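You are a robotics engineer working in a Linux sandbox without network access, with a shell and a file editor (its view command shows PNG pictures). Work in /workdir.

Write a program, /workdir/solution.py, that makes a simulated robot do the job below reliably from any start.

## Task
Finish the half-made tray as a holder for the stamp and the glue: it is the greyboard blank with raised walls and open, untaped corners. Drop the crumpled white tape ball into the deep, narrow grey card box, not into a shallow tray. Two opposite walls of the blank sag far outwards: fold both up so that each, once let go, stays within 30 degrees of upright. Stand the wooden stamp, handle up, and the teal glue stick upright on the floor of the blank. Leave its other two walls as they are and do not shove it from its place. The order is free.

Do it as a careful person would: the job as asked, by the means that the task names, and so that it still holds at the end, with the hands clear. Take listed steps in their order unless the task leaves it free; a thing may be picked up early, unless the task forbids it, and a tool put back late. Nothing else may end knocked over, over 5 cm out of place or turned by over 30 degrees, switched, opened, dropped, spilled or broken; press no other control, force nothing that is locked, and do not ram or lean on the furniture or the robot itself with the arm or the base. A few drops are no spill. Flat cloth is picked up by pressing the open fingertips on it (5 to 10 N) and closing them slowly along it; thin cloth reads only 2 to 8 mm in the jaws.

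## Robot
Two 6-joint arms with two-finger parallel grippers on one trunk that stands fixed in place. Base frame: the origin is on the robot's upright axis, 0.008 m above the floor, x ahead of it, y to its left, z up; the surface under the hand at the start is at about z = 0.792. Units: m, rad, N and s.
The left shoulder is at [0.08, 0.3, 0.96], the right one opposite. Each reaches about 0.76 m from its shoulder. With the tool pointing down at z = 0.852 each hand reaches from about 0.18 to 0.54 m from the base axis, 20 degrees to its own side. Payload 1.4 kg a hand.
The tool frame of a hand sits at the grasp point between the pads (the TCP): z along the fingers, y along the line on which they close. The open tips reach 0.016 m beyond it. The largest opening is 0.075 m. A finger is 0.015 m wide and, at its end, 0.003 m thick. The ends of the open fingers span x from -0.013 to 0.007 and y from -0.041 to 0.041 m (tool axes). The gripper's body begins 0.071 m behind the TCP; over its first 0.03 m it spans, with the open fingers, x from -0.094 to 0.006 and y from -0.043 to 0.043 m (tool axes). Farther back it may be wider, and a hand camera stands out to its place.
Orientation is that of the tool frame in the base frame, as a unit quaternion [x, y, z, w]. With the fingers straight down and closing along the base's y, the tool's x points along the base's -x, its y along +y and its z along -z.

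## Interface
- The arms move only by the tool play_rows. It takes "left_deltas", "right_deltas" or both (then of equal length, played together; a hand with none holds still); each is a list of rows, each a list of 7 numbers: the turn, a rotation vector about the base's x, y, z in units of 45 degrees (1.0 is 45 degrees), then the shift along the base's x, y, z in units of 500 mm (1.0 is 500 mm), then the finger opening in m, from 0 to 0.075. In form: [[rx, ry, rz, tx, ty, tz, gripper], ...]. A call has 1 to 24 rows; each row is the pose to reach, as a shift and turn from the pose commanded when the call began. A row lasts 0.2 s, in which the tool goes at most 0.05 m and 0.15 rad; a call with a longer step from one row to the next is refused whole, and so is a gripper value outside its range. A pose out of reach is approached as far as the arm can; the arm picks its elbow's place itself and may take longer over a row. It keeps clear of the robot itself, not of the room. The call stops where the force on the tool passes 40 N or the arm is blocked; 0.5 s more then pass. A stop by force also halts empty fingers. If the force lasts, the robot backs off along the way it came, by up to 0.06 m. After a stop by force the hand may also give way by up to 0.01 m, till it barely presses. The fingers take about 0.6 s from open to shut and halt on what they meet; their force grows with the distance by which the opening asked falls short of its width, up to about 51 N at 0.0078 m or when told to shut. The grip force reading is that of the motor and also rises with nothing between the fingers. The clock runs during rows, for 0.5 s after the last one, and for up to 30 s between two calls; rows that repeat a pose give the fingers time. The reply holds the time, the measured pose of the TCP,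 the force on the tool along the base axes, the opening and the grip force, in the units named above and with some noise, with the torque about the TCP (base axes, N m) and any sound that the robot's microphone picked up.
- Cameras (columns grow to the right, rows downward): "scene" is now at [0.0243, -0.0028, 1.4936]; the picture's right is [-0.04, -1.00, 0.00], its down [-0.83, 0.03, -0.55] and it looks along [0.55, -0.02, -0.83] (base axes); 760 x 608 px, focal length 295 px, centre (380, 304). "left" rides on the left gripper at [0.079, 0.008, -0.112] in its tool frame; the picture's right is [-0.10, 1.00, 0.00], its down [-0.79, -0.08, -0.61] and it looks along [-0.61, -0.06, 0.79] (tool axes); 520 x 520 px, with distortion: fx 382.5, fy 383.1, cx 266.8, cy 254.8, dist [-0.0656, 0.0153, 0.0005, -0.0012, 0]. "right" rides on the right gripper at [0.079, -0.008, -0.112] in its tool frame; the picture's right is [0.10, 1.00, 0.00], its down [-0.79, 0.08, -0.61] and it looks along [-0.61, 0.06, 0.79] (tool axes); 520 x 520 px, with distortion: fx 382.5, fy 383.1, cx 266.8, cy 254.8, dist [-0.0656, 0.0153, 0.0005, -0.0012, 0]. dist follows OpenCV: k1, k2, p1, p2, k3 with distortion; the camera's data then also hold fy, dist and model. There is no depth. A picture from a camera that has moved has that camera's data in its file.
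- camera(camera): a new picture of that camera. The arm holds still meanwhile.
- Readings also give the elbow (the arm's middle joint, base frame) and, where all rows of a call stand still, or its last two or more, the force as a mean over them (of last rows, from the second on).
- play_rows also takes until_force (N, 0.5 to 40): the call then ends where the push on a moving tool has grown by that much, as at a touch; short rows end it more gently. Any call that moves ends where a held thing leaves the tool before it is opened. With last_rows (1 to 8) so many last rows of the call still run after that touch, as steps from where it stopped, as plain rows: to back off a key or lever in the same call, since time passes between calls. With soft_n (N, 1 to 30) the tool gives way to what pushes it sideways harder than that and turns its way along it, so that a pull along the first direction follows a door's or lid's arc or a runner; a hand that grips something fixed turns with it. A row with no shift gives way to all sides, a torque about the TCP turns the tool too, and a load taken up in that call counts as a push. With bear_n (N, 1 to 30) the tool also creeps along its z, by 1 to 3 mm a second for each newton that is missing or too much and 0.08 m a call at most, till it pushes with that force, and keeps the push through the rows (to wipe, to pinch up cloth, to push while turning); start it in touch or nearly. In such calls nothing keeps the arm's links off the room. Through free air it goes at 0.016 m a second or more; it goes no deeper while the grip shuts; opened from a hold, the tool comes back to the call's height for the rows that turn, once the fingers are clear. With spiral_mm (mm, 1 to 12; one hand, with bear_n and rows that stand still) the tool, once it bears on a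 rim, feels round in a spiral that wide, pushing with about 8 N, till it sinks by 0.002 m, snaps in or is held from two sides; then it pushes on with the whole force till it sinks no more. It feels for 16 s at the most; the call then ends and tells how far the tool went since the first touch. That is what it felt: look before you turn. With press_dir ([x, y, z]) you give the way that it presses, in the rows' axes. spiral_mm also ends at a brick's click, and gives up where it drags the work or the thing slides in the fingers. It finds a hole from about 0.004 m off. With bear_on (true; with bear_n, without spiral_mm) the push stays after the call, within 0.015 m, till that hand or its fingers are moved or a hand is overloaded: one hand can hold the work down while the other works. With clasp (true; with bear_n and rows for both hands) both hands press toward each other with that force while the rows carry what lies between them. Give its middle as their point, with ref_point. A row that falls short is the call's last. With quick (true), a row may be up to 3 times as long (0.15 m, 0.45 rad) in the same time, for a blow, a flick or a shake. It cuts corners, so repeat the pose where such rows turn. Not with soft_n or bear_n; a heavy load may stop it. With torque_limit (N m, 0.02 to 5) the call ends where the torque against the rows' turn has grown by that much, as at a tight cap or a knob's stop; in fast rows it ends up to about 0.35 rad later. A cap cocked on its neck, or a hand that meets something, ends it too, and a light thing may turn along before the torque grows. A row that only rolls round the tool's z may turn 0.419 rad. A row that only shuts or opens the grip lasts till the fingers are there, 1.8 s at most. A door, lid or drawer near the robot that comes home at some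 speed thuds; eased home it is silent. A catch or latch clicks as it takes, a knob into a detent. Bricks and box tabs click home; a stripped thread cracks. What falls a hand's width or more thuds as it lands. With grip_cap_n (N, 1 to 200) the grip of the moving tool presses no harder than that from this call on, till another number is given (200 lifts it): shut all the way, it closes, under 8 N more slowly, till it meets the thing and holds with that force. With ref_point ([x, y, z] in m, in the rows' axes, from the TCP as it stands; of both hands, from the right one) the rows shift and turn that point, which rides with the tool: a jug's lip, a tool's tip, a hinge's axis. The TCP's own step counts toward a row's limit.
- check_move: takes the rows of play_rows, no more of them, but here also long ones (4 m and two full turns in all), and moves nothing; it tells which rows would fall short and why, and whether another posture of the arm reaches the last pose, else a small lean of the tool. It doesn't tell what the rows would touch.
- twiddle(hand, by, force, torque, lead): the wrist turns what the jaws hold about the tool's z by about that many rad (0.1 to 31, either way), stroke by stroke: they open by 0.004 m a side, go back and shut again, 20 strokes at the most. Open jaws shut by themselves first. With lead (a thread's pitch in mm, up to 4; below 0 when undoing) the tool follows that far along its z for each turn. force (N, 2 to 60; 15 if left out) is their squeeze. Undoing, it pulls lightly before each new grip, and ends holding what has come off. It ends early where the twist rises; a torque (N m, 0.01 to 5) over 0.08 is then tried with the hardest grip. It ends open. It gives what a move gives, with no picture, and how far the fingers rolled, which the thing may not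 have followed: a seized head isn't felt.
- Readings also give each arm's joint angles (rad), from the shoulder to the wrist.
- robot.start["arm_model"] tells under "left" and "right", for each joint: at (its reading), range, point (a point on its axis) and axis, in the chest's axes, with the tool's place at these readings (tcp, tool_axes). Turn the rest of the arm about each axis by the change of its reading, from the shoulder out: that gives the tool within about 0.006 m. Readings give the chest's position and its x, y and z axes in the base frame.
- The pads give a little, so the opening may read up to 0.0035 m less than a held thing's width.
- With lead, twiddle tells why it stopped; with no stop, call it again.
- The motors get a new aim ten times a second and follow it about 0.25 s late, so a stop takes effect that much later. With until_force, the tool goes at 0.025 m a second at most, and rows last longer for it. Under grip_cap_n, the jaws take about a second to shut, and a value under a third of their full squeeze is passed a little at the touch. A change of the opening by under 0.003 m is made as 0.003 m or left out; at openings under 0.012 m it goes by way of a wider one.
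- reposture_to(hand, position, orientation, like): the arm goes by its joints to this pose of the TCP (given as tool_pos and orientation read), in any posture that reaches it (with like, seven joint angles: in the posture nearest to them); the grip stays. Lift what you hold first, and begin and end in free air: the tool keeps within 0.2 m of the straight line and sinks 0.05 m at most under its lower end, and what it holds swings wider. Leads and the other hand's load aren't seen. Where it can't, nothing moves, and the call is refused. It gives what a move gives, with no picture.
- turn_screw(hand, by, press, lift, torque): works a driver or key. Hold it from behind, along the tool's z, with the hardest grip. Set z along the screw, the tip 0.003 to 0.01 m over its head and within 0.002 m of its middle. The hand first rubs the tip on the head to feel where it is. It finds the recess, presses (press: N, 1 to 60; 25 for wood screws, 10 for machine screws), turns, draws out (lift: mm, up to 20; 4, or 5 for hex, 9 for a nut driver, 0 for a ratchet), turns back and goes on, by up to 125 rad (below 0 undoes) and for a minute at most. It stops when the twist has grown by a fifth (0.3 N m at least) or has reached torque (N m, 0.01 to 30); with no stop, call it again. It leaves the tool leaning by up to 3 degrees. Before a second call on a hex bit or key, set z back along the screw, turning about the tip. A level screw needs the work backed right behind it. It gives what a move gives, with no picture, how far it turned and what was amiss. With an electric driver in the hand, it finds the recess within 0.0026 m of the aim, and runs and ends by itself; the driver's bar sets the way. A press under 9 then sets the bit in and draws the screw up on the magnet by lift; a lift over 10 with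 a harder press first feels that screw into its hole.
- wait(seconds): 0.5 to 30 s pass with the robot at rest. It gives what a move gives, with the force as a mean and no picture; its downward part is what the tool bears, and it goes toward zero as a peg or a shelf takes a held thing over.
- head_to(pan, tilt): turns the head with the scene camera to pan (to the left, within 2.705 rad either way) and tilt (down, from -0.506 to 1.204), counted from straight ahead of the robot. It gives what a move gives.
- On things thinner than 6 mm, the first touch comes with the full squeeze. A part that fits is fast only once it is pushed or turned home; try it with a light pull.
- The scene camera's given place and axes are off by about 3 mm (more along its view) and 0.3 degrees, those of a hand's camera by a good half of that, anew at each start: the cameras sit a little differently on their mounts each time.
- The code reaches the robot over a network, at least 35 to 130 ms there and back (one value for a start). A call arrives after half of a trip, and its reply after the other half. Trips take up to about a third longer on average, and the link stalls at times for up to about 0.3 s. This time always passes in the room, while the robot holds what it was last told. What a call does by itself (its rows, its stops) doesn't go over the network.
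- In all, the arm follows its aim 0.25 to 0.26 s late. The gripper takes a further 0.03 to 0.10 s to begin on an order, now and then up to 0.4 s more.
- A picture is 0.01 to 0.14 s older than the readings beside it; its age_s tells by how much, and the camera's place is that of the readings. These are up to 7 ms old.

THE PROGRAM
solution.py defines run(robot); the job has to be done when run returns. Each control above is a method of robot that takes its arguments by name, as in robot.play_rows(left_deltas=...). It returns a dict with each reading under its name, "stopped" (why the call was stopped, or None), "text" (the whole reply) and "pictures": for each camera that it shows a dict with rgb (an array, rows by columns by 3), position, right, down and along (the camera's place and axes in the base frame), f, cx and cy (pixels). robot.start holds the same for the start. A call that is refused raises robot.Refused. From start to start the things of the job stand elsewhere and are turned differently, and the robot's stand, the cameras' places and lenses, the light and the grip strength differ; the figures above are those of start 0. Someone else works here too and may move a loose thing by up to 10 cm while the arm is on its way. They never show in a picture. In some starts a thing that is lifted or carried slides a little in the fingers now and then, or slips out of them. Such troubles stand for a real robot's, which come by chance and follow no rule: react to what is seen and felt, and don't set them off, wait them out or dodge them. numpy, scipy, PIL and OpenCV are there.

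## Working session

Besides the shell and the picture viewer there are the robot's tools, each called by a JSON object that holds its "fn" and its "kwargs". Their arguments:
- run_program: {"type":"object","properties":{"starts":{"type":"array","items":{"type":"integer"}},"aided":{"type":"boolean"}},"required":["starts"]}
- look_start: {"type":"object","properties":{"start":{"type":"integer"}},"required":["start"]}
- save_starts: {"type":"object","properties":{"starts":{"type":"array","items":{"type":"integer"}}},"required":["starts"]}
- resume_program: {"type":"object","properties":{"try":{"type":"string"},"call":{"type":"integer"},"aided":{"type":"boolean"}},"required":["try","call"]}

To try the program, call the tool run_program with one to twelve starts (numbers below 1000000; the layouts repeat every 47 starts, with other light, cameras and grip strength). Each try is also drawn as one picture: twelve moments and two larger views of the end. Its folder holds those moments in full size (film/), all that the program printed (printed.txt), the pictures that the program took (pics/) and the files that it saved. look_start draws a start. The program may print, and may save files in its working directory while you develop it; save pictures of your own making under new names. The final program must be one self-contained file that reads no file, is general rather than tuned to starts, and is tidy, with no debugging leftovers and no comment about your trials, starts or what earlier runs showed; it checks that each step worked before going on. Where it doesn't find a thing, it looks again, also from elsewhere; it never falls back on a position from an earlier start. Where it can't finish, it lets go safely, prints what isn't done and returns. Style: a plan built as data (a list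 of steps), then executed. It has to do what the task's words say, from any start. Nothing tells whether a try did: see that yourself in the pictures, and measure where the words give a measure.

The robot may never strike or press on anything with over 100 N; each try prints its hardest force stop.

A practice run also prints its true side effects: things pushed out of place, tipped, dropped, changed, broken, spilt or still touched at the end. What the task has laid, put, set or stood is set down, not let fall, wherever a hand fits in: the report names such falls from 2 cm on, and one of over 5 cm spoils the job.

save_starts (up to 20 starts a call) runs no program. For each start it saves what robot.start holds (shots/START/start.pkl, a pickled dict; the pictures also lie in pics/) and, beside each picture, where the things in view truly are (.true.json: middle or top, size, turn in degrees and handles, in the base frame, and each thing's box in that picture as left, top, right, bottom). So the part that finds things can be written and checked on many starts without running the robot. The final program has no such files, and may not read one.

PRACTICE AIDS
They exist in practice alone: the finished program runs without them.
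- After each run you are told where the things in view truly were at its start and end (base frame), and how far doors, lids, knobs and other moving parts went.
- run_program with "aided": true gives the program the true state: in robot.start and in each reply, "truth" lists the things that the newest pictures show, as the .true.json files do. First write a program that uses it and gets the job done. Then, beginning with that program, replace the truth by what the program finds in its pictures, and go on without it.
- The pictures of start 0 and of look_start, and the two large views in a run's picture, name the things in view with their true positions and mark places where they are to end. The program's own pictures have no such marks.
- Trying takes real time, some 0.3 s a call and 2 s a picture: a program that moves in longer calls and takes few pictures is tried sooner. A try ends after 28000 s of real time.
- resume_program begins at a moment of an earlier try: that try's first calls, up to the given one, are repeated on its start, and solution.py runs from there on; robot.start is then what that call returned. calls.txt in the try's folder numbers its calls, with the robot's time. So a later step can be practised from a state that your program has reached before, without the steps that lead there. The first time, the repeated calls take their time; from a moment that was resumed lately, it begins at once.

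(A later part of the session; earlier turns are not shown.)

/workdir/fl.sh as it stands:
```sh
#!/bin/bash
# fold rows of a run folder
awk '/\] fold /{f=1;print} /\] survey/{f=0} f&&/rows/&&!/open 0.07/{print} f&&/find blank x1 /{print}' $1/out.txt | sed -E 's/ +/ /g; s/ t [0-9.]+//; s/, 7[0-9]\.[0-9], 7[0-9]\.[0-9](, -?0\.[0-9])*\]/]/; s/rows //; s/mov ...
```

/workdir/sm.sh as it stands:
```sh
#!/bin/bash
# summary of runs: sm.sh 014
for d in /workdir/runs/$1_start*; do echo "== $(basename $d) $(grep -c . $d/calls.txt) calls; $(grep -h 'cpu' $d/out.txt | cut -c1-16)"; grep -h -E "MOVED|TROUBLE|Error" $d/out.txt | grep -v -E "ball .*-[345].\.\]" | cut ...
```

{"fn": "run_program", "kwargs": {"starts": [9424,9425,9426,9427,9428,9429,9430,9432,9433,9434,9435,9436], "aided": true}}

```text
start 9424: the program ran to its end; ended at 190 s after 116 calls; force stops 0; side effects: none; picture: runs/022_start9424/film.png
truly, at the start (base frame, m): crumpled tape ball middle [0.604, -0.058, 0.833], turned -92.0 degrees; deep card box middle [0.663, 0.148, 0.839], turned 88.0 degrees; blank wall middle [0.599, -0.121, 0.821], turned to 39.2 degrees (shut 0.0, open 90.0); blank wall middle [0.607, 0.005, 0.821], turned to 39.2 degrees (shut 0.0, open 90.0); lot stamp middle [0.704, -0.134, 0.846], turned 170.0 degrees; greyboard blank middle [0.603, -0.058, 0.81], turned -94.0 degrees; glue stick middle [0.551, 0.233, 0.857], turned 84.0 degrees; cream card strip middle [0.575, 0.375, 0.809], turned -92.0 degrees; cream card strip middle [0.566, 0.4, 0.811], turned -92.0 degrees; white card strip middle [0.484, 0.514, 0.809], turned -92.0 degrees; white card strip middle [0.599, 0.47, 0.81], turned -92.0 degrees; blank wall middle [0.548, -0.055, 0.826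], turned to 73.1 degrees (shut 0.0, open 90.0); tape roll middle [0.649, -0.473, 0.881], turned to -0.0 degrees (shut 0.0, open 360.0); grey card tray middle [0.523, 0.586, 0.827], turned 176.0 degrees; tape dispenser middle [0.648, -0.505, 0.856], turned -92.0 degrees; blank wall middle [0.657, -0.061, 0.826], turned to 73.1 degrees (shut 0.0, open 90.0)
truly, at the end (base frame, m): crumpled tape ball middle [0.671, 0.15, 0.833], turned -66.0 degrees; deep card box middle [0.663, 0.148, 0.839], turned 88.0 degrees; blank wall middle [0.606, -0.106, 0.827], turned to 75.9 degrees (shut 0.0, open 90.0); blank wall middle [0.614, 0.002, 0.827], turned to 75.7 degrees (shut 0.0, open 90.0); lot stamp middle [0.599, -0.077, 0.848], turned 177.0 degrees; greyboard blank middle [0.61, -0.052, 0.81], turned -94.0 degrees; glue stick middle [0.635, -0.035, 0.859], turned 56.0 degrees; white card strip middle [0.484, 0.514, 0.809], turned -92.0 degrees; grey card tray middle [0.181, -0.614, 0.685], turned 10.0 degrees; tape roll middle [0.649, -0.473, 0.881], turned to -0.0 degrees (shut 0.0, open 360.0); grey card tray middle [0.523, 0.586, 0.827], turned 176.0 degrees; tape strip end middle [0.647, -0.554, 0.892], turned -92.0 degrees; tape dispenser middle [0.648, -0.505, 0.856], turned -92.0 degrees; cream card strip middle [0.529, 0.591, 0.811], turned 159.0 degrees; tape strip middle [0.646, -0.584, 0.892], turned -92.0 degrees; grey card tray middle [0.23, -0.691, 0.659], turned -100.0 degrees
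truly, parts that move: blank wall turns from 0 (shut) to 90 (open) degrees: 39.2 at the start, 38.7 to 39.2 on the way, 38.7 at the end; blank wall turns from 0 (shut) to 90 (open) degrees: 39.2 at the start, 38.7 to 39.2 on the way, 38.7 at the end; blank wall turns from 0 (shut) to 90 (open) degrees: 73.1 at the start, 73.1 to 73.2 on the way, 73.2 at the end; tape roll turns from 0 (shut) to 360 (open) degrees: -0 at the start, -0 to -0 on the way, -0 at the end; blank wall turns from 0 (shut) to 90 (open) degrees: 73.1 at the start, 73.1 to 73.2 on the way, 73.2 at the end; blank wall turns from 0 (shut) to 90 (open) degrees: 0 at the start, 0 to 0 on the way, 0 at the end; blank wall turns from 0 (shut) to 90 (open) degrees: -0.1 at the start, -0.1 to -0.1 on the way, -0.1 at the end; blank wall turns from 0 (shut) to 90 (open) degrees: 0 at the start, 0 to 0 on the way, 0 at the end
Done: the tape ball is in the deep box
Done: the blank's right wall stays up
Done: the blank's left wall stays up
Done: the stamp stands in the blank
Done: the glue stick stands in the blank

start 9425: the program ran to its end; ended at 202 s after 112 calls; force stops 0; side effects: none; picture: runs/022_start9425/film.png
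truly, at the start (base frame, m): crumpled tape ball middle [0.601, -0.131, 0.83], turned -93.0 degrees; deep card box middle [0.602, 0.03, 0.836], turned 145.0 degrees; blank wall middle [0.595, -0.194, 0.818], turned to 39.2 degrees (shut 0.0, open 90.0); blank wall middle [0.606, -0.069, 0.818], turned to 39.2 degrees (shut 0.0, open 90.0); lot stamp middle [0.742, -0.169, 0.844], turned 106.0 degrees; greyboard blank middle [0.6, -0.131, 0.807], turned -95.0 degrees; glue stick middle [0.494, 0.036, 0.855], turned 85.0 degrees; white card strip middle [0.497, 0.443, 0.807], turned -93.0 degrees; cream card strip middle [0.576, 0.327, 0.808], turned -93.0 degrees; cream card strip middle [0.584, 0.302, 0.807], turned -93.0 degrees; blank wall middle [0.546, -0.126, 0.824], turned to 73.1 degrees (shut 0.0, open 90.0); white card strip middle [0.611, 0.397, 0.807], turned -93.0 degrees; grey card tray middle [0.539, 0.515, 0.824], turned 175.0 degrees; cream card strip middle [0.648, 0.347, 0.807], turned -93.0 degrees; cream card strip middle [0.544, 0.519, 0.809], turned 158.0 degrees; blank wall middle [0.655, -0.136, 0.824], turned to 73.1 degrees (shut 0.0, open 90.0)
truly, at the end (base frame, m): crumpled tape ball middle [0.611, 0.036, 0.83], turned -76.0 degrees; deep card box middle [0.602, 0.03, 0.836], turned 145.0 degrees; blank wall middle [0.599, -0.178, 0.824], turned to 75.9 degrees (shut 0.0, open 90.0); blank wall middle [0.608, -0.071, 0.824], turned to 77.2 degrees (shut 0.0, open 90.0); lot stamp middle [0.595, -0.142, 0.845], turned 156.0 degrees; greyboard blank middle [0.603, -0.125, 0.807], turned -95.0 degrees; glue stick middle [0.635, -0.1, 0.856], turned 79.0 degrees; white card strip middle [0.497, 0.443, 0.807], turned -93.0 degrees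; grey card tray middle [0.539, 0.515, 0.824], turned 175.0 degrees; cream card strip middle [0.544, 0.519, 0.809], turned 158.0 degrees; grey card tray middle [0.163, -0.675, 0.683], turned 9.0 degrees; grey card tray middle [-0.033, -0.612, 0.672], turned -138.0 degrees; grey card tray middle [0.031, -0.69, 0.662], turned 24.0 degrees; cream card strip middle [0.576, 0.327, 0.808], turned -93.0 degrees; grey card tray middle [0.082, -0.786, 0.671], turned -163.0 degrees; grey card tray middle [0.09, -0.668, 0.621], turned -57.0 degrees
truly, parts that move: blank wall turns from 0 (shut) to 90 (open) degrees: 39.2 at the start, 39.1 to 39.2 on the way, 39.1 at the end; blank wall turns from 0 (shut) to 90 (open) degrees: 39.2 at the start, 39 to 39.2 on the way, 39 at the end; blank wall turns from 0 (shut) to 90 (open) degrees: 73.1 at the start, 73.1 to 73.2 on the way, 73.2 at the end; blank wall turns from 0 (shut) to 90 (open) degrees: 73.1 at the start, 73.1 to 73.2 on the way, 73.2 at the end; tape roll turns from 0 (shut) to 360 (open) degrees: -0 at the start, -0 to -0 on the way, -0 at the end; blank wall turns from 0 (shut) to 90 (open) degrees: 0 at the start, 0 to 0 on the way, 0 at the end; blank wall turns from 0 (shut) to 90 (open) degrees: -0.1 at the start, -0.1 to -0.1 on the way, -0.1 at the end; blank wall turns from 0 (shut) to 90 (open) degrees: 0 at the start, 0 to 0 on the way, 0 at the end
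Done: the tape ball is in the deep box
Done: the blank's right wall stays up
Done: the blank's left wall stays up
Done: the stamp stands in the blank
Done: the glue stick stands in the blank

start 9426: the program ran to its end; ended at 190 s after 112 calls; force stops 0; side effects: none; picture: runs/022_start9426/film.png
truly, at the start (base frame, m): crumpled tape ball middle [0.557, 0.003, 0.823], turned -87.0 degrees; deep card box middle [0.652, 0.213, 0.829], turned -87.0 degrees; blank wall middle [0.557, -0.06, 0.811], turned to 39.2 degrees (shut 0.0, open 90.0); blank wall middle [0.555, 0.066, 0.811], turned to 39.2 degrees (shut 0.0, open 90.0); lot stamp middle [0.555, -0.126, 0.836], turned 60.0 degrees; greyboard blank middle [0.556, 0.003, 0.8], turned -89.0 degrees; glue stick middle [0.518, 0.207, 0.847], turned 167.0 degrees; cream card strip middle [0.492, 0.432, 0.799], turned -87.0 degrees; cream card strip middle [0.481, 0.456, 0.801], turned -87.0 degrees; cream card strip middle [0.551, 0.483, 0.799], turned -87.0 degrees; tape roll middle [0.637, -0.407, 0.871], turned to -0.0 degrees (shut 0.0, open 360.0); white card strip middle [0.508, 0.529, 0.8], turned -87.0 degrees; tape dispenser middle [0.638, -0.439, 0.846], turned -87.0 degrees; tape strip end middle [0.641, -0.488, 0.882], turned -87.0 degrees; blank wall middle [0.501, 0.002, 0.816], turned to 73.1 degrees (shut 0.0, open 90.0); grey card tray middle [0.72, 0.352, 0.819], turned -114.0 degrees
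truly, at the end (base frame, m): crumpled tape ball middle [0.651, 0.215, 0.823], turned -84.0 degrees; deep card box middle [0.652, 0.213, 0.829], turned -87.0 degrees; blank wall middle [0.562, -0.058, 0.817], turned to 75.4 degrees (shut 0.0, open 90.0); blank wall middle [0.559, 0.05, 0.817], turned to 75.2 degrees (shut 0.0, open 90.0); lot stamp middle [0.557, -0.022, 0.838], turned 11.0 degrees; greyboard blank middle [0.561, -0.004, 0.8], turned -89.0 degrees; glue stick middle [0.543, 0.016, 0.849], turned 152.0 degrees; white card strip middle [0.39, 0.563, 0.799], turned -87.0 degrees; grey card tray middle [0.423, 0.638, 0.817], turned -179.0 degrees; cream card strip middle [0.428, 0.643, 0.801], turned 164.0 degrees; cream card strip middle [0.481, 0.456, 0.801], turned -87.0 degrees; grey card tray middle [0.182, -0.586, 0.675], turned 15.0 degrees; cream card strip middle [0.492, 0.432, 0.799], turned -87.0 degrees; white card strip middle [0.508, 0.529, 0.8], turned -87.0 degrees; tape roll middle [0.637, -0.407, 0.871], turned to -0.0 degrees (shut 0.0, open 360.0); tape strip end middle [0.641, -0.488, 0.882], turned -87.0 degrees
truly, parts that move: blank wall turns from 0 (shut) to 90 (open) degrees: 39.2 at the start, 39 to 39.2 on the way, 39 at the end; blank wall turns from 0 (shut) to 90 (open) degrees: 39.2 at the start, 39 to 39.2 on the way, 39 at the end; tape roll turns from 0 (shut) to 360 (open) degrees: -0 at the start, -0 to -0 on the way, -0 at the end; blank wall turns from 0 (shut) to 90 (open) degrees: 73.1 at the start, 73.1 to 73.2 on the way, 73.2 at the end; blank wall turns from 0 (shut) to 90 (open) degrees: 73.1 at the start, 73.1 to 73.2 on the way, 73.2 at the end; blank wall turns from 0 (shut) to 90 (open) degrees: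 0 at the start, 0 to 0 on the way, 0 at the end; blank wall turns from 0 (shut) to 90 (open) degrees: 0 at the start, 0 to 0 on the way, 0 at the end; blank wall turns from 0 (shut) to 90 (open) degrees: -0.1 at the start, -0.1 to -0.1 on the way, -0.1 at the end
Done: the tape ball is in the deep box
Done: the blank's right wall stays up
Done: the blank's left wall stays up
Done: the stamp stands in the blank
Done: the glue stick stands in the blank

start 9427: the program ran to its end; ended at 204 s after 111 calls; force stops 0; side effects: none; picture: runs/022_start9427/film.png
truly, at the start (base frame, m): crumpled tape ball middle [0.609, -0.105, 0.816], turned -94.0 degrees; deep card box middle [0.652, 0.169, 0.822], turned 147.0 degrees; blank wall middle [0.601, -0.168, 0.804], turned to 39.2 degrees (shut 0.0, open 90.0); blank wall middle [0.615, -0.043, 0.804], turned to 39.2 degrees (shut 0.0, open 90.0); lot stamp middle [0.685, -0.134, 0.83], turned -113.0 degrees; greyboard blank middle [0.608, -0.105, 0.793], turned -96.0 degrees; glue stick middle [0.608, 0.075, 0.841], turned -42.0 degrees; cream card strip middle [0.591, 0.354, 0.794], turned -94.0 degrees; cream card strip middle [0.598, 0.328, 0.793], turned -94.0 degrees; white card strip middle [0.514, 0.471, 0.793], turned -94.0 degrees; blank wall middle [0.554, -0.099, 0.81], turned to 73.1 degrees (shut 0.0, open 90.0); cream card strip middle [0.663, 0.372, 0.793], turned -94.0 degrees; grey card tray middle [0.556, 0.542, 0.811], turned 174.0 degrees; cream card strip middle [0.562, 0.546, 0.795], turned 157.0 degrees; tape roll middle [0.636, -0.522, 0.865], turned to -0.0 degrees (shut 0.0, open 360.0); blank wall middle [0.662, -0.111, 0.81], turned to 73.1 degrees (shut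 0.0, open 90.0)
truly, at the end (base frame, m): crumpled tape ball middle [0.675, 0.166, 0.816], turned -86.0 degrees; deep card box middle [0.652, 0.169, 0.822], turned 147.0 degrees; blank wall middle [0.596, -0.156, 0.81], turned to 75.6 degrees (shut 0.0, open 90.0); blank wall middle [0.614, -0.05, 0.811], turned to 78.9 degrees (shut 0.0, open 90.0); lot stamp middle [0.598, -0.11, 0.831], turned -169.0 degrees; greyboard blank middle [0.605, -0.103, 0.793], turned -100.0 degrees; glue stick middle [0.587, -0.085, 0.842], turned -130.0 degrees; grey card tray middle [0.163, -0.642, 0.669], turned 8.0 degrees; white card strip middle [0.514, 0.471, 0.793], turned -94.0 degrees; grey card tray middle [0.556, 0.542, 0.811], turned 174.0 degrees; grey card tray middle [0.208, -0.722, 0.643], turned -103.0 degrees; cream card strip middle [0.562, 0.546, 0.795], turned 157.0 degrees; grey card tray middle [0.178, -0.696, 0.623], turned 42.0 degrees; grey card tray middle [-0.032, -0.576, 0.658], turned -139.0 degrees; grey card tray middle [0.08, -0.751, 0.657], turned -164.0 degrees; grey card tray middle [0.196, -0.798, 0.678], turned -143.0 degrees
truly, parts that move: blank wall turns from 0 (shut) to 90 (open) degrees: 39.2 at the start, 38.7 to 39.2 on the way, 38.7 at the end; blank wall turns from 0 (shut) to 90 (open) degrees: 39.2 at the start, 39 to 39.2 on the way, 39 at the end; blank wall turns from 0 (shut) to 90 (open) degrees: 73.1 at the start, 73.1 to 73.2 on the way, 73.2 at the end; tape roll turns from 0 (shut) to 360 (open) degrees: -0 at the start, -0 to -0 on the way, -0 at the end; blank wall turns from 0 (shut) to 90 (open) degrees: 73.1 at the start, 73.1 to 73.2 on the way, 73.2 at the end; blank wall turns from 0 (shut) to 90 (open) degrees: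 0 at the start, 0 to 0 on the way, 0 at the end; blank wall turns from 0 (shut) to 90 (open) degrees: 0 at the start, 0 to 0 on the way, 0 at the end; blank wall turns from 0 (shut) to 90 (open) degrees: -0.1 at the start, -0.1 to -0.1 on the way, -0.1 at the end
Done: the tape ball is in the deep box
Done: the blank's right wall stays up
Done: the blank's left wall stays up
Done: the stamp stands in the blank
Done: the glue stick stands in the blank

start 9428: the program ran to its end; ended at 186 s after 113 calls; force stops 0; side effects: none; picture: runs/022_start9428/film.png
truly, at the start (base frame, m): crumpled tape ball middle [0.611, -0.031, 0.826], turned -91.0 degrees; deep card box middle [0.674, 0.164, 0.832], turned -90.0 degrees; blank wall middle [0.607, -0.093, 0.814], turned to 39.2 degrees (shut 0.0, open 90.0); blank wall middle [0.613, 0.032, 0.814], turned to 39.2 degrees (shut 0.0, open 90.0); lot stamp middle [0.711, -0.097, 0.839], turned -32.0 degrees; greyboard blank middle [0.61, -0.031, 0.803], turned -93.0 degrees; glue stick middle [0.528, 0.235, 0.85], turned -32.0 degrees; cream card strip middle [0.577, 0.402, 0.802], turned -91.0 degrees; white card strip middle [0.485, 0.54, 0.802], turned -91.0 degrees; white card strip middle [0.6, 0.498, 0.803], turned -91.0 degrees; tape roll middle [0.661, -0.445, 0.874], turned to -0.0 degrees (shut 0.0, open 360.0); blank wall middle [0.555, -0.028, 0.82], turned to 73.1 degrees (shut 0.0, open 90.0); tape dispenser middle [0.66, -0.477, 0.849], turned -91.0 degrees; grey card tray middle [0.523, 0.613, 0.82], turned 177.0 degrees; cream card strip middle [0.528, 0.617, 0.805], turned 160.0 degrees; blank wall middle [0.665, -0.034, 0.82], turned to 73.1 degrees (shut 0.0, open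 90.0)
truly, at the end (base frame, m): crumpled tape ball middle [0.684, 0.172, 0.826], turned -59.0 degrees; deep card box middle [0.674, 0.164, 0.832], turned -90.0 degrees; blank wall middle [0.613, -0.083, 0.82], turned to 74.9 degrees (shut 0.0, open 90.0); blank wall middle [0.618, 0.025, 0.82], turned to 75.5 degrees (shut 0.0, open 90.0); lot stamp middle [0.605, -0.056, 0.841], turned -1.0 degrees; greyboard blank middle [0.616, -0.029, 0.803], turned -93.0 degrees; glue stick middle [0.595, -0.007, 0.852], turned -63.0 degrees; grey card tray middle [0.195, -0.591, 0.679], turned 11.0 degrees; grey card tray middle [0.118, -0.705, 0.666], turned -161.0 degrees; white card strip middle [0.485, 0.54, 0.802], turned -91.0 degrees; grey card tray middle [0.245, -0.668, 0.652], turned -100.0 degrees; grey card tray middle [0.213, -0.644, 0.633], turned 45.0 degrees; grey card tray middle [0.236, -0.745, 0.687], turned -140.0 degrees; grey card tray middle [0.121, -0.587, 0.617], turned -55.0 degrees; grey card tray middle [0.523, 0.613, 0.82], turned 177.0 degrees; cream card strip middle [0.528, 0.617, 0.805], turned 160.0 degrees
truly, parts that move: blank wall turns from 0 (shut) to 90 (open) degrees: 39.2 at the start, 39 to 39.2 on the way, 39 at the end; blank wall turns from 0 (shut) to 90 (open) degrees: 39.2 at the start, 39 to 39.2 on the way, 39 at the end; tape roll turns from 0 (shut) to 360 (open) degrees: -0 at the start, -0 to -0 on the way, -0 at the end; blank wall turns from 0 (shut) to 90 (open) degrees: 73.1 at the start, 73.1 to 73.2 on the way, 73.2 at the end; blank wall turns from 0 (shut) to 90 (open) degrees: 73.1 at the start, 73.1 to 73.2 on the way, 73.2 at the end; blank wall turns from 0 (shut) to 90 (open) degrees: 0 at the start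, 0 to 0 on the way, 0 at the end; blank wall turns from 0 (shut) to 90 (open) degrees: -0.1 at the start, -0.1 to -0.1 on the way, -0.1 at the end; blank wall turns from 0 (shut) to 90 (open) degrees: 0 at the start, 0 to 0 on the way, 0 at the end
Done: the tape ball is in the deep box
Done: the blank's right wall stays up
Done: the blank's left wall stays up
Done: the stamp stands in the blank
Done: the glue stick stands in the blank

start 9429: the program ran to its end; ended at 201 s after 113 calls; force stops 0; side effects: none; picture: runs/022_start9429/film.png
truly, at the start (base frame, m): crumpled tape ball middle [0.584, -0.015, 0.823], turned -87.0 degrees; deep card box middle [0.614, 0.186, 0.829], turned -106.0 degrees; blank wall middle [0.584, -0.078, 0.811], turned to 39.2 degrees (shut 0.0, open 90.0); blank wall middle [0.582, 0.048, 0.811], turned to 39.2 degrees (shut 0.0, open 90.0); lot stamp middle [0.673, -0.11, 0.837], turned 4.0 degrees; greyboard blank middle [0.583, -0.015, 0.8], turned -89.0 degrees; glue stick middle [0.617, 0.275, 0.848], turned -123.0 degrees; cream card strip middle [0.512, 0.439, 0.801], turned -87.0 degrees; cream card strip middle [0.582, 0.465, 0.8], turned -87.0 degrees; white card strip middle [0.422, 0.546, 0.8], turned -87.0 degrees; white card strip middle [0.539, 0.512, 0.801], turned -87.0 degrees; tape roll middle [0.66, -0.425, 0.872], turned to -0.0 degrees (shut 0.0, open 360.0); tape dispenser middle [0.661, -0.457, 0.846], turned -87.0 degrees; blank wall middle [0.528, -0.016, 0.817], turned to 73.1 degrees (shut 0.0, open 90.0); tape strip end middle [0.664, -0.506, 0.882], turned -87.0 degrees; grey card tray middle [0.749, 0.333, 0.82], turned -114.0 degrees
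truly, at the end (base frame, m): crumpled tape ball middle [0.614, 0.188, 0.823], turned -73.0 degrees; deep card box middle [0.613, 0.186, 0.829], turned -106.0 degrees; blank wall middle [0.582, -0.067, 0.817], turned to 74.3 degrees (shut 0.0, open 90.0); blank wall middle [0.582, 0.041, 0.817], turned to 75.6 degrees (shut 0.0, open 90.0); lot stamp middle [0.577, -0.041, 0.838], turned 1.0 degrees; greyboard blank middle [0.582, -0.013, 0.8], turned -90.0 degrees; glue stick middle [0.564, 0.01, 0.849], turned 120.0 degrees; white card strip middle [0.422, 0.546, 0.8], turned -87.0 degrees; grey card tray middle [0.456, 0.622, 0.817], turned -179.0 degrees; cream card strip middle [0.46, 0.626, 0.802], turned 164.0 degrees; grey card tray middle [0.204, -0.601, 0.676], turned 15.0 degrees; cream card strip middle [0.512, 0.439, 0.801], turned -87.0 degrees; cream card strip middle [0.522, 0.414, 0.8], turned -87.0 degrees; white card strip middle [0.539, 0.512, 0.801], turned -87.0 degrees; grey card tray middle [0.258, -0.674, 0.65], turned -96.0 degrees; grey card strip middle [0.474, 0.722, 0.816], turned -161.0 degrees
truly, parts that move: blank wall turns from 0 (shut) to 90 (open) degrees: 39.2 at the start, 39 to 39.2 on the way, 39.1 at the end; blank wall turns from 0 (shut) to 90 (open) degrees: 39.2 at the start, 39 to 39.2 on the way, 39 at the end; tape roll turns from 0 (shut) to 360 (open) degrees: -0 at the start, -0 to -0 on the way, -0 at the end; blank wall turns from 0 (shut) to 90 (open) degrees: 73.1 at the start, 73.1 to 73.2 on the way, 73.2 at the end; blank wall turns from 0 (shut) to 90 (open) degrees: 73.1 at the start, 73.1 to 73.2 on the way, 73.2 at the end; blank wall turns from 0 (shut) to 90 (open) degrees: 0 at the start, 0 to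 0 on the way, 0 at the end; blank wall turns from 0 (shut) to 90 (open) degrees: 0 at the start, 0 to 0 on the way, 0 at the end; blank wall turns from 0 (shut) to 90 (open) degrees: -0.1 at the start, -0.1 to -0.1 on the way, -0.1 at the end
Done: the tape ball is in the deep box
Done: the blank's right wall stays up
Done: the blank's left wall stays up
Done: the stamp stands in the blank
Done: the glue stick stands in the blank

start 9430: the program ran to its end; ended at 224 s after 133 calls; force stops 0; side effects: none; picture: runs/022_start9430/film.png
truly, at the start (base frame, m): crumpled tape ball middle [0.546, -0.027, 0.815], turned -87.0 degrees; deep card box middle [0.553, 0.216, 0.821], turned -57.0 degrees; blank wall middle [0.546, -0.09, 0.803], turned to 39.2 degrees (shut 0.0, open 90.0); blank wall middle [0.545, 0.035, 0.803], turned to 39.2 degrees (shut 0.0, open 90.0); lot stamp middle [0.556, -0.215, 0.828], turned -109.0 degrees; greyboard blank middle [0.545, -0.028, 0.792], turned -89.0 degrees; glue stick middle [0.479, 0.059, 0.839], turned -117.0 degrees; cream card strip middle [0.485, 0.402, 0.792], turned -87.0 degrees; cream card strip middle [0.475, 0.426, 0.793], turned -87.0 degrees; cream card strip middle [0.545, 0.453, 0.792], turned -87.0 degrees; white card strip middle [0.502, 0.499, 0.792], turned -87.0 degrees; white card strip middle [0.385, 0.534, 0.792], turned -87.0 degrees; tape roll middle [0.622, -0.438, 0.863], turned to -0.0 degrees (shut 0.0, open 360.0); tape dispenser middle [0.623, -0.47, 0.838], turned -87.0 degrees; blank wall middle [0.491, -0.028, 0.809], turned to 73.1 degrees (shut 0.0, open 90.0); grey card tray middle [0.419, 0.609, 0.809], turned -179.0 degrees
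truly, at the end (base frame, m): crumpled tape ball middle [0.546, 0.216, 0.815], turned -86.0 degrees; deep card box middle [0.553, 0.215, 0.821], turned -57.0 degrees; blank wall middle [0.554, -0.075, 0.809], turned to 75.9 degrees (shut 0.0, open 90.0); blank wall middle [0.552, 0.033, 0.809], turned to 75.1 degrees (shut 0.0, open 90.0); lot stamp middle [0.547, -0.047, 0.83], turned 0.0 degrees; greyboard blank middle [0.553, -0.021, 0.792], turned -89.0 degrees; glue stick middle [0.532, -0.002, 0.841], turned -133.0 degrees; white card strip middle [0.385, 0.534, 0.792], turned -87.0 degrees; grey card tray middle [0.419, 0.609, 0.809], turned -179.0 degrees; cream card strip middle [0.424, 0.614, 0.794], turned 164.0 degrees; cream card strip middle [0.475, 0.426, 0.793], turned -87.0 degrees; white card strip middle [0.502, 0.499, 0.792], turned -87.0 degrees; cream card strip middle [0.485, 0.402, 0.792], turned -87.0 degrees; grey card strip middle [0.437, 0.71, 0.807], turned -161.0 degrees; grey card tray middle [0.165, -0.613, 0.668], turned 15.0 degrees; white card strip middle [0.438, 0.718, 0.81], turned -168.0 degrees
truly, parts that move: blank wall turns from 0 (shut) to 90 (open) degrees: 39.2 at the start, 37.9 to 39.2 on the way, 37.9 at the end; blank wall turns from 0 (shut) to 90 (open) degrees: 39.2 at the start, 37.9 to 39.2 on the way, 37.9 at the end; tape roll turns from 0 (shut) to 360 (open) degrees: -0 at the start, -0 to -0 on the way, -0 at the end; blank wall turns from 0 (shut) to 90 (open) degrees: 73.1 at the start, 73.1 to 73.2 on the way, 73.2 at the end; blank wall turns from 0 (shut) to 90 (open) degrees: 73.1 at the start, 73.1 to 73.2 on the way, 73.2 at the end; blank wall turns from 0 (shut) to 90 (open) degrees: 0 at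 the start, 0 to 0 on the way, 0 at the end; blank wall turns from 0 (shut) to 90 (open) degrees: 0 at the start, 0 to 0 on the way, 0 at the end; blank wall turns from 0 (shut) to 90 (open) degrees: -0.1 at the start, -0.1 to -0.1 on the way, -0.1 at the end
Done: the tape ball is in the deep box
Done: the blank's right wall stays up
Done: the blank's left wall stays up
Done: the stamp stands in the blank
Done: the glue stick stands in the blank

start 9432: the program ran to its end; ended at 197 s after 112 calls; force stops 0; side effects: none; picture: runs/022_start9432/film.png
truly, at the start (base frame, m): crumpled tape ball middle [0.623, -0.132, 0.827], turned -94.0 degrees; deep card box middle [0.635, 0.007, 0.833], turned -122.0 degrees; blank wall middle [0.616, -0.194, 0.815], turned to 39.2 degrees (shut 0.0, open 90.0); blank wall middle [0.629, -0.07, 0.815], turned to 39.2 degrees (shut 0.0, open 90.0); lot stamp middle [0.61, -0.312, 0.841], turned 140.0 degrees; greyboard blank middle [0.622, -0.132, 0.804], turned -96.0 degrees; glue stick middle [0.557, 0.159, 0.852], turned 152.0 degrees; white card strip middle [0.528, 0.444, 0.804], turned -94.0 degrees; cream card strip middle [0.606, 0.327, 0.805], turned -94.0 degrees; cream card strip middle [0.613, 0.302, 0.804], turned -94.0 degrees; blank wall middle [0.568, -0.126, 0.821], turned to 73.1 degrees (shut 0.0, open 90.0); white card strip middle [0.641, 0.396, 0.805], turned -94.0 degrees; grey card tray middle [0.571, 0.515, 0.822], turned 174.0 degrees; cream card strip middle [0.576, 0.52, 0.806], turned 157.0 degrees; cream card strip middle [0.678, 0.345, 0.804], turned -94.0 degrees; blank wall middle [0.677, -0.138, 0.821], turned to 73.1 degrees (shut 0.0, open 90.0)
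truly, at the end (base frame, m): crumpled tape ball middle [0.639, 0.012, 0.827], turned -83.0 degrees; deep card box middle [0.633, 0.007, 0.833], turned -120.0 degrees; blank wall middle [0.621, -0.179, 0.821], turned to 75.7 degrees (shut 0.0, open 90.0); blank wall middle [0.631, -0.072, 0.821], turned to 76.1 degrees (shut 0.0, open 90.0); lot stamp middle [0.617, -0.153, 0.842], turned 174.0 degrees; greyboard blank middle [0.626, -0.126, 0.804], turned -96.0 degrees; glue stick middle [0.607, -0.104, 0.853], turned 138.0 degrees; grey card tray middle [0.177, -0.669, 0.68], turned 8.0 degrees; white card strip middle [0.528, 0.444, 0.804], turned -94.0 degrees; grey card tray middle [0.571, 0.515, 0.822], turned 174.0 degrees; cream card strip middle [0.576, 0.52, 0.806], turned 157.0 degrees; grey card tray middle [-0.018, -0.603, 0.669], turned -139.0 degrees; grey card tray middle [0.223, -0.748, 0.654], turned -103.0 degrees; grey card tray middle [0.192, -0.723, 0.634], turned 42.0 degrees; grey card strip middle [0.6, 0.613, 0.82], turned -168.0 degrees; white card strip middle [0.602, 0.621, 0.823], turned -174.0 degrees
truly, parts that move: blank wall turns from 0 (shut) to 90 (open) degrees: 39.2 at the start, 39.1 to 39.2 on the way, 39.1 at the end; blank wall turns from 0 (shut) to 90 (open) degrees: 39.2 at the start, 39.1 to 39.2 on the way, 39.1 at the end; blank wall turns from 0 (shut) to 90 (open) degrees: 73.1 at the start, 73.1 to 73.1 on the way, 73.1 at the end; blank wall turns from 0 (shut) to 90 (open) degrees: 73.1 at the start, 73.1 to 73.1 on the way, 73.1 at the end; blank wall turns from 0 (shut) to 90 (open) degrees: 0 at the start, 0 to 0 on the way, 0 at the end; blank wall turns from 0 (shut) to 90 (open) degrees: -0.1 at the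 start, -0.1 to -0.1 on the way, -0.1 at the end; blank wall turns from 0 (shut) to 90 (open) degrees: 0 at the start, 0 to 0 on the way, 0 at the end; tape roll turns from 0 (shut) to 360 (open) degrees: -0 at the start, -0 to -0 on the way, -0 at the end
Done: the tape ball is in the deep box
Done: the blank's right wall stays up
Done: the blank's left wall stays up
Done: the stamp stands in the blank
Done: the glue stick stands in the blank

start 9433: the program ran to its end; ended at 200 s after 108 calls; force stops 0; side effects: none; picture: runs/022_start9433/film.png
truly, at the start (base frame, m): crumpled tape ball middle [0.58, -0.027, 0.831], turned -84.0 degrees; deep card box middle [0.591, 0.113, 0.837], turned -40.0 degrees; blank wall middle [0.582, -0.09, 0.819], turned to 39.2 degrees (shut 0.0, open 90.0); blank wall middle [0.575, 0.035, 0.819], turned to 39.2 degrees (shut 0.0, open 90.0); lot stamp middle [0.685, -0.097, 0.844], turned -108.0 degrees; greyboard blank middle [0.579, -0.028, 0.808], turned -86.0 degrees; glue stick middle [0.534, 0.209, 0.855], turned -60.0 degrees; cream card strip middle [0.498, 0.398, 0.807], turned -84.0 degrees; cream card strip middle [0.486, 0.422, 0.809], turned -84.0 degrees; cream card strip middle [0.554, 0.452, 0.807], turned -84.0 degrees; white card strip middle [0.391, 0.525, 0.807], turned -84.0 degrees; white card strip middle [0.509, 0.496, 0.808], turned -85.0 degrees; blank wall middle [0.524, -0.031, 0.825], turned to 73.1 degrees (shut 0.0, open 90.0); tape roll middle [0.675, -0.434, 0.879], turned to -0.0 degrees (shut 0.0, open 360.0); tape dispenser middle [0.678, -0.466, 0.854], turned -84.0 degrees; grey card tray middle [0.728, 0.328, 0.827], turned -111.0 degrees
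truly, at the end (base frame, m): crumpled tape ball middle [0.603, 0.117, 0.831], turned -89.0 degrees; deep card box middle [0.591, 0.113, 0.837], turned -40.0 degrees; blank wall middle [0.585, -0.081, 0.825], turned to 75.3 degrees (shut 0.0, open 90.0); blank wall middle [0.577, 0.027, 0.825], turned to 75.1 degrees (shut 0.0, open 90.0); lot stamp middle [0.58, -0.05, 0.846], turned -175.0 degrees; greyboard blank middle [0.581, -0.027, 0.808], turned -86.0 degrees; glue stick middle [0.557, -0.007, 0.857], turned -79.0 degrees; white card strip middle [0.391, 0.525, 0.807], turned -84.0 degrees; grey card tray middle [0.421, 0.602, 0.825], turned -176.0 degrees; cream card strip middle [0.425, 0.607, 0.81], turned 167.0 degrees; grey card tray middle [0.228, -0.631, 0.684], turned 18.0 degrees; grey card strip middle [0.434, 0.703, 0.823], turned -158.0 degrees; white card strip middle [0.434, 0.712, 0.826], turned -165.0 degrees; white card strip middle [0.434, 0.705, 0.817], turned -172.0 degrees; white card strip middle [0.434, 0.703, 0.813], turned -172.0 degrees; white card strip middle [0.433, 0.701, 0.808], turned -84.0 degrees
truly, parts that move: blank wall turns from 0 (shut) to 90 (open) degrees: 39.2 at the start, 38.9 to 39.2 on the way, 38.9 at the end; blank wall turns from 0 (shut) to 90 (open) degrees: 39.2 at the start, 38.9 to 39.2 on the way, 38.9 at the end; blank wall turns from 0 (shut) to 90 (open) degrees: 73.1 at the start, 73.1 to 73.2 on the way, 73.2 at the end; tape roll turns from 0 (shut) to 360 (open) degrees: -0 at the start, -0 to -0 on the way, -0 at the end; blank wall turns from 0 (shut) to 90 (open) degrees: 73.1 at the start, 73.1 to 73.3 on the way, 73.3 at the end; blank wall turns from 0 (shut) to 90 (open) degrees: 0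 at the start, 0 to 0 on the way, 0 at the end; blank wall turns from 0 (shut) to 90 (open) degrees: -0.1 at the start, -0.1 to -0.1 on the way, -0.1 at the end; blank wall turns from 0 (shut) to 90 (open) degrees: 0 at the start, 0 to 0 on the way, 0 at the end
Done: the tape ball is in the deep box
Done: the blank's right wall stays up
Done: the blank's left wall stays up
Done: the stamp stands in the blank
Done: the glue stick stands in the blank

start 9434: the program ran to its end; ended at 190 s after 109 calls; force stops 0; side effects: none; picture: runs/022_start9434/film.png
truly, at the start (base frame, m): crumpled tape ball middle [0.546, -0.094, 0.815], turned -90.0 degrees; deep card box middle [0.588, 0.123, 0.822], turned -18.0 degrees; blank wall middle [0.543, -0.157, 0.803], turned to 39.2 degrees (shut 0.0, open 90.0); blank wall middle [0.548, -0.032, 0.803], turned to 39.2 degrees (shut 0.0, open 90.0); lot stamp middle [0.601, -0.206, 0.829], turned 15.0 degrees; greyboard blank middle [0.545, -0.095, 0.792], turned -92.0 degrees; glue stick middle [0.425, 0.067, 0.84], turned 179.0 degrees; cream card strip middle [0.497, 0.362, 0.793], turned -90.0 degrees; cream card strip middle [0.506, 0.337, 0.792], turned -90.0 degrees; white card strip middle [0.412, 0.474, 0.792], turned -90.0 degrees; white card strip middle [0.528, 0.434, 0.793], turned -90.0 degrees; cream card strip middle [0.568, 0.385, 0.792], turned -90.0 degrees; blank wall middle [0.491, -0.093, 0.809], turned to 73.1 degrees (shut 0.0, open 90.0); grey card tray middle [0.449, 0.548, 0.81], turned 178.0 degrees; cream card strip middle [0.454, 0.552, 0.794], turned 161.0 degrees; tape roll middle [0.602, -0.508, 0.864], turned to -0.0 degrees (shut 0.0, open 360.0)
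truly, at the end (base frame, m): crumpled tape ball middle [0.595, 0.128, 0.815], turned -75.0 degrees; deep card box middle [0.584, 0.121, 0.822], turned -17.0 degrees; blank wall middle [0.545, -0.145, 0.81], turned to 76.1 degrees (shut 0.0, open 90.0); blank wall middle [0.549, -0.037, 0.81], turned to 76.4 degrees (shut 0.0, open 90.0); lot stamp middle [0.543, -0.117, 0.831], turned -1.0 degrees; greyboard blank middle [0.547, -0.091, 0.792], turned -92.0 degrees; glue stick middle [0.569, -0.07, 0.842], turned 176.0 degrees; white card strip middle [0.412, 0.474, 0.792], turned -90.0 degrees; grey card tray middle [0.449, 0.548, 0.81], turned 178.0 degrees; cream card strip middle [0.454, 0.552, 0.794], turned 161.0 degrees; grey card strip middle [0.472, 0.647, 0.808], turned -164.0 degrees; white card strip middle [0.473, 0.655, 0.811], turned -170.0 degrees; white card strip middle [0.473, 0.648, 0.802], turned -177.0 degrees; white card strip middle [0.474, 0.657, 0.809], turned -176.0 degrees; white card strip middle [0.472, 0.646, 0.798], turned -178.0 degrees; white card strip middle [0.472, 0.644, 0.792], turned -90.0 degrees
truly, parts that move: blank wall turns from 0 (shut) to 90 (open) degrees: 39.2 at the start, 38.9 to 39.2 on the way, 38.9 at the end; blank wall turns from 0 (shut) to 90 (open) degrees: 39.2 at the start, 38.7 to 39.2 on the way, 38.7 at the end; blank wall turns from 0 (shut) to 90 (open) degrees: 73.1 at the start, 73.1 to 73.2 on the way, 73.2 at the end; tape roll turns from 0 (shut) to 360 (open) degrees: -0 at the start, -0 to -0 on the way, -0 at the end; blank wall turns from 0 (shut) to 90 (open) degrees: 73.1 at the start, 73.1 to 73.2 on the way, 73.2 at the end; blank wall turns from 0 (shut) to 90 (open) degrees: 0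 at the start, 0 to 0 on the way, 0 at the end; blank wall turns from 0 (shut) to 90 (open) degrees: -0.1 at the start, -0.1 to -0.1 on the way, -0.1 at the end; blank wall turns from 0 (shut) to 90 (open) degrees: 0 at the start, 0 to 0 on the way, 0 at the end
Done: the tape ball is in the deep box
Done: the blank's right wall stays up
Done: the blank's left wall stays up
Done: the stamp stands in the blank
Done: the glue stick stands in the blank

start 9435: the program ran to its end; ended at 198 s after 115 calls; force stops 0; side effects: none; picture: runs/022_start9435/film.png
truly, at the start (base frame, m): crumpled tape ball middle [0.606, -0.049, 0.834], turned -87.0 degrees; deep card box middle [0.7, 0.161, 0.84], turned -87.0 degrees; blank wall middle [0.607, -0.112, 0.822], turned to 39.2 degrees (shut 0.0, open 90.0); blank wall middle [0.604, 0.013, 0.822], turned to 39.2 degrees (shut 0.0, open 90.0); lot stamp middle [0.635, -0.173, 0.847], turned 81.0 degrees; greyboard blank middle [0.605, -0.05, 0.811], turned -89.0 degrees; glue stick middle [0.606, 0.127, 0.858], turned 9.0 degrees; cream card strip middle [0.54, 0.379, 0.811], turned -87.0 degrees; cream card strip middle [0.53, 0.403, 0.812], turned -87.0 degrees; white card strip middle [0.438, 0.51, 0.811], turned -87.0 degrees; white card strip middle [0.556, 0.476, 0.811], turned -87.0 degrees; blank wall middle [0.551, -0.051, 0.828], turned to 73.1 degrees (shut 0.0, open 90.0); grey card tray middle [0.471, 0.585, 0.828], turned -179.0 degrees; tape roll middle [0.687, -0.459, 0.882], turned to -0.0 degrees (shut 0.0, open 360.0); tape dispenser middle [0.689, -0.491, 0.857], turned -87.0 degrees; blank wall middle [0.66, -0.048, 0.828], turned to 73.1 degrees (shut 0.0, open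 90.0)
truly, at the end (base frame, m): crumpled tape ball middle [0.705, 0.159, 0.834], turned -66.0 degrees; deep card box middle [0.7, 0.161, 0.84], turned -87.0 degrees; blank wall middle [0.608, -0.099, 0.828], turned to 74.8 degrees (shut 0.0, open 90.0); blank wall middle [0.605, 0.009, 0.828], turned to 76.8 degrees (shut 0.0, open 90.0); lot stamp middle [0.604, -0.06, 0.849], turned 161.0 degrees; greyboard blank middle [0.607, -0.044, 0.811], turned -88.0 degrees; glue stick middle [0.632, -0.022, 0.86], turned 25.0 degrees; white card strip middle [0.438, 0.51, 0.811], turned -87.0 degrees; grey card tray middle [0.233, -0.64, 0.687], turned 15.0 degrees; grey card tray middle [0.471, 0.585, 0.828], turned -179.0 degrees; cream card strip middle [0.475, 0.59, 0.813], turned 164.0 degrees; grey card tray middle [0.031, -0.599, 0.676], turned -132.0 degrees; grey card tray middle [0.103, -0.67, 0.666], turned 31.0 degrees; grey card strip middle [0.488, 0.686, 0.826], turned -160.0 degrees; white card strip middle [0.488, 0.694, 0.829], turned -167.0 degrees; white card strip middle [0.488, 0.687, 0.82], turned -174.0 degrees
truly, parts that move: blank wall turns from 0 (shut) to 90 (open) degrees: 39.2 at the start, 38.6 to 39.2 on the way, 38.6 at the end; blank wall turns from 0 (shut) to 90 (open) degrees: 39.2 at the start, 38.4 to 39.2 on the way, 38.4 at the end; blank wall turns from 0 (shut) to 90 (open) degrees: 73.1 at the start, 73.1 to 73.1 on the way, 73.1 at the end; tape roll turns from 0 (shut) to 360 (open) degrees: -0 at the start, -0 to -0 on the way, -0 at the end; blank wall turns from 0 (shut) to 90 (open) degrees: 73.1 at the start, 73.1 to 73.1 on the way, 73.1 at the end; blank wall turns from 0 (shut) to 90 (open) degrees: 0 at the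 start, 0 to 0 on the way, 0 at the end; blank wall turns from 0 (shut) to 90 (open) degrees: 0 at the start, 0 to 0 on the way, 0 at the end; blank wall turns from 0 (shut) to 90 (open) degrees: -0.1 at the start, -0.1 to -0.1 on the way, -0.1 at the end
Done: the tape ball is in the deep box
Done: the blank's right wall stays up
Done: the blank's left wall stays up
Done: the stamp stands in the blank
Done: the glue stick stands in the blank

start 9436: the program ran to its end; ended at 192 s after 115 calls; force stops 0; side effects: none; picture: runs/022_start9436/film.png
truly, at the start (base frame, m): crumpled tape ball middle [0.543, -0.125, 0.833], turned -96.0 degrees; deep card box middle [0.617, 0.051, 0.839], turned 82.0 degrees; blank wall middle [0.532, -0.187, 0.821], turned to 39.2 degrees (shut 0.0, open 90.0); blank wall middle [0.551, -0.063, 0.821], turned to 39.2 degrees (shut 0.0, open 90.0); lot stamp middle [0.624, -0.195, 0.847], turned 157.0 degrees; greyboard blank middle [0.542, -0.125, 0.81], turned -98.0 degrees; glue stick middle [0.507, 0.064, 0.858], turned 122.0 degrees; cream card strip middle [0.544, 0.335, 0.811], turned -96.0 degrees; cream card strip middle [0.551, 0.309, 0.81], turned -96.0 degrees; white card strip middle [0.472, 0.455, 0.81], turned -96.0 degrees; blank wall middle [0.488, -0.117, 0.827], turned to 73.1 degrees (shut 0.0, open 90.0); white card strip middle [0.583, 0.402, 0.811], turned -96.0 degrees; cream card strip middle [0.618, 0.35, 0.81], turned -96.0 degrees; grey card tray middle [0.518, 0.524, 0.827], turned 172.0 degrees; blank wall middle [0.596, -0.133, 0.827], turned to 73.1 degrees (shut 0.0, open 90.0); cream card strip middle [0.523, 0.528, 0.812], turned 155.0 degrees
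truly, at the end (base frame, m): crumpled tape ball middle [0.622, 0.052, 0.833], turned -98.0 degrees; deep card box middle [0.617, 0.051, 0.839], turned 82.0 degrees; blank wall middle [0.535, -0.178, 0.827], turned to 75.8 degrees (shut 0.0, open 90.0); blank wall middle [0.552, -0.071, 0.827], turned to 76.5 degrees (shut 0.0, open 90.0); lot stamp middle [0.535, -0.153, 0.848], turned 172.0 degrees; greyboard blank middle [0.544, -0.124, 0.81], turned -99.0 degrees; glue stick middle [0.572, -0.101, 0.859], turned 106.0 degrees; white card strip middle [0.472, 0.455, 0.81], turned -96.0 degrees; grey card tray middle [0.518, 0.524, 0.827], turned 172.0 degrees; cream card strip middle [0.523, 0.528, 0.812], turned 155.0 degrees; cream card strip middle [0.544, 0.335, 0.811], turned -96.0 degrees; grey card tray middle [0.074, -0.642, 0.686], turned 6.0 degrees; cream card strip middle [0.551, 0.309, 0.81], turned -96.0 degrees; white card strip middle [0.583, 0.402, 0.811], turned -96.0 degrees; grey card tray middle [0.116, -0.723, 0.66], turned -105.0 degrees; tape strip end middle [0.543, -0.623, 0.892], turned -96.0 degrees
truly, parts that move: blank wall turns from 0 (shut) to 90 (open) degrees: 39.2 at the start, 38.8 to 39.2 on the way, 38.8 at the end; blank wall turns from 0 (shut) to 90 (open) degrees: 39.2 at the start, 38.7 to 39.2 on the way, 38.7 at the end; blank wall turns from 0 (shut) to 90 (open) degrees: 73.1 at the start, 73.1 to 73.2 on the way, 73.2 at the end; blank wall turns from 0 (shut) to 90 (open) degrees: 73.1 at the start, 73.1 to 73.2 on the way, 73.2 at the end; tape roll turns from 0 (shut) to 360 (open) degrees: -0 at the start, -0 to -0 on the way, -0 at the end; blank wall turns from 0 (shut) to 90 (open) degrees: 0 at the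 start, 0 to 0 on the way, 0 at the end; blank wall turns from 0 (shut) to 90 (open) degrees: 0 at the start, 0 to 0 on the way, 0 at the end; blank wall turns from 0 (shut) to 90 (open) degrees: -0.1 at the start, -0.1 to -0.1 on the way, -0.1 at the end
Done: the tape ball is in the deep box
Done: the blank's right wall stays up
Done: the blank's left wall stays up
Done: the stamp stands in the blank
Done: the glue stick stands in the blank
```

```bash
cd /workdir && ./sm.sh 022 | grep -v "MOVED greyboard blank \[ *-\?[0-9]\. *-\?[0-9]\. " | cut -c1-100; ./fl.sh runs/022_start9426 | head -40
```

```text
== 022_start9424 116 calls; [116] cpu 45.268
[64] MOVED greyboard blank [ 3. 10.  0.] yaw -1.0 tilt 0
== 022_start9425 112 calls; [112] cpu 47.397
[60] MOVED greyboard blank [ 4. 10.  0.] yaw -1.0 tilt 0
== 022_start9426 112 calls; [112] cpu 50.166
== 022_start9427 111 calls; [111] cpu 58.564
[60] MOVED greyboard blank [ 9. 13.  0.] yaw -2.0 tilt 0
[77] MOVED lot stamp [-6.  2.  1.] yaw 0.0 tilt 9
== 022_start9428 113 calls; [113] cpu 37.167
[61] MOVED greyboard blank [ 4. 10.  0.] yaw 1.0 tilt 0
== 022_start9429 113 calls; [113] cpu 57.756
[63] MOVED greyboard blank [-1. 10.  1.] yaw 2.0 tilt 1
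== 022_start9430 133 calls; [133] cpu 56.451
[51] TROUBLE there is no way to fold the wall
[81] MOVED greyboard blank [ 5. 10.  0.] yaw 1.0 tilt 0
== 022_start9432 112 calls; [112] cpu 50.063
[60] MOVED greyboard blank [ 5. 12.  0.] yaw -2.0 tilt 0
== 022_start9433 108 calls; [108] cpu 51.494
== 022_start9434 109 calls; [109] cpu 48.708
[59] MOVED greyboard blank [ 4. 11.  0.] yaw 0.0 tilt 0
== 022_start9435 115 calls; [115] cpu 44.342
[65] MOVED greyboard blank [ 3. 13.  0.] yaw 0.0 tilt 0
== 022_start9436 115 calls; [115] cpu 51.162
[66] MOVED greyboard blank [10. 10.  1.] yaw 1.0 tilt 1
[29] fold 3
[33] find blank x1 0.74 at [557.4 6.1 817.5] err [1.4 3.1 0.7] tilt 0 0.2s
[34] right 10 [541.6 -49.7 865.7] open 0.0353 0.0 F [-4.6, -2.6, 0.9] true [556. 3. 800.] y-89 t0 [39.0, 39.0]
[35] find blank x1 0.71 at [559.6 0.6 817.5] err [ 3.6 -2.4 0.7] tilt 0 0.1s
[36] right 2 [546.4 -62.5 844.6] open 0.0353 0.1 F [-0.1, 0.9, 1.6] true [556. 3. 800.] y-89 t0 [39.0, 39.0]
[37] right 4 [545.2 -60.5 821. ] open 0.0353 0.0 F [-0.9, -0.4, 2.2] true [556. 3. 800.] y-89 t0 [39.0, 39.0]
[38] right 1 [547.3 -61.9 821.3] open 0.0353 0.2 F [-2.9, -1.2, 1.7] true [557. 3. 800.] y-89 t0 [39.0, 39.0]
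[39] right 2 [548.4 -61.1 822.4] open 0.0255 0.1 F [1.9, 1.9, 0.3] true [557. 0. 800.] y-88 t0 [40.2, 38.7]
[40] right 2 [546.5 -52.7 823.1] open 0.0255 0.1 F [-6.9, -5.0, 1.3] true [557. 6. 800.] y-89 t0 [40.6, 38.6]
[41] right 2 [551.1 -47.4 830. ] open 0.008 0.7 F [-5.1, -4.0, 1.1] true [559. 5. 800.] y-87 t0 [72.8, 38.5]
[42] right 11 [550.5 -49.7 833.2] open 0.0004 55.0 F [1.7, 2.1, -2.6] true [559. -2. 801.] y-89 t1 [89.4, 38.5]
[43] right 2 [550.5 -49.8 833.1] open 0.0004 55.3 F [2.3, 1.3, -2.4] true [559. -2. 801.] y-89 t1 [89.4, 38.5]
[44] right 2 [547.9 -47.2 832.2] open 0.0004 55.4 F [5.2, 3.1, -0.2] true [558. -1. 800.] y-89 t1 [89.6, 38.5]
[45] right 2 [547.3 -47.4 831.9] open 0.0236 0.0 F [3.3, 1.2, -1.0] true [558. 0. 800.] y-89 t0 [75.5, 38.3]
[46] right 3 [547.6 -48.3 869.9] open 0.0236 0.0 F [0.2, -0.1, -2.6] true [558. 0. 800.] y-89 t0 [75.5, 38.3]
[48] find blank x1 0.56 at [559. 1.4 817.5] err [1. 1.4 0.7] tilt 0 0.2s
[50] fold 1
[52] find blank x1 0.70 at [554.7 -5. 817.5] err [-3.3 -5. 0.7] tilt 0 0.1s
[53] left 3 [558.8 44.7 879.6] open 0.0578 0.1 F [2.6, -2.0, 0.8] true [558. 0. 800.] y-89 t0 [75.5, 38.3]
[54] find blank x1 0.69 at [559.3 1.1 817.5] err [1.3 1.1 0.7] tilt 0 0.3s
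[55] left 3 [558.7 59.4 848.3] open 0.0369 0.0 F [-3.6, 2.2, -1.9] true [558. 0. 800.] y-89 t0 [75.5, 38.3]
[56] left 5 [560.3 58.8 831.5] open 0.0369 0.1 F [-0.2, -0.7, 1.5] true [558. 0. 800.] y-89 t0 [75.5, 38.3]
[57] left 2 [559.8 59.8 829.7] open 0.0277 0.1 F [-1.4, 0.9, 0.4] true [558. 0. 800.] y-89 t0 [75.5, 38.3]
[58] left 2 [560.4 49.2 832.5] open 0.0277 0.0 F [3.8, -1.7, 0.4] true [558. -5. 800.] y-89 t0 [75.5, 40.8]
[59] left 1 [562.1 52.2 832.6] open 0.0277 0.1 F [7.6, -4.9, 0.8] true [558. -5. 800.] y-89 t0 [75.5, 39.8]
[60] left 1 [560.2 49.9 828.9] open 0.0277 0.0 F [2.0, -0.4, -0.4] true [558. -5. 800.] y-89 t0 [75.5, 38.5]
[61] left 2 [565.5 41.3 846. ] open 0.0004 55.1 F [2.4, -1.2, 3.1] true [563. -5. 800.] y-89 t0 [75.5, 89.3]
[62] left 2 [565.5 41.3 846. ] open 0.0004 55.4 F [1.7, -3.0, 2.8] true [563. -5. 800.] y-89 t0 [75.5, 89.3]
[63] left 3 [564.7 41.8 848.1] open 0.0004 54.8 F [6.9, -4.7, 1.0] true [563. -4. 800.] y-89 t1 [75.5, 88.9]
[64] left 1 [564.1 42.1 848.1] open 0.0004 55.0 F [2.5, -1.5, 0.1] true [562. -4. 800.] y-88 t1 [75.5, 88.8]
[65] left 1 [563.1 42.4 847.5] open 0.0004 55.6 F [-6.6, 4.2, -0.7] true [562. -3. 800.] y-88 t1 [75.5, 88.7]
[66] left 2 [563. 43. 847.8] open 0.0243 0.0 F [-0.1, 0.3, 0.1] true [561. -4. 800.] y-89 t0 [75.4, 75.3]
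[67] left 3 [562.6 42.6 884.8] open 0.0243 0.0 F [-0.3, 0.5, -2.5] true [561. -4. 800.] y-89 t0 [75.4, 75.3]
[69] find blank x1 0.62 at [557.9 -5.4 817.5] err [-3.1 -1.4 0.7] tilt 0 0.1s
```

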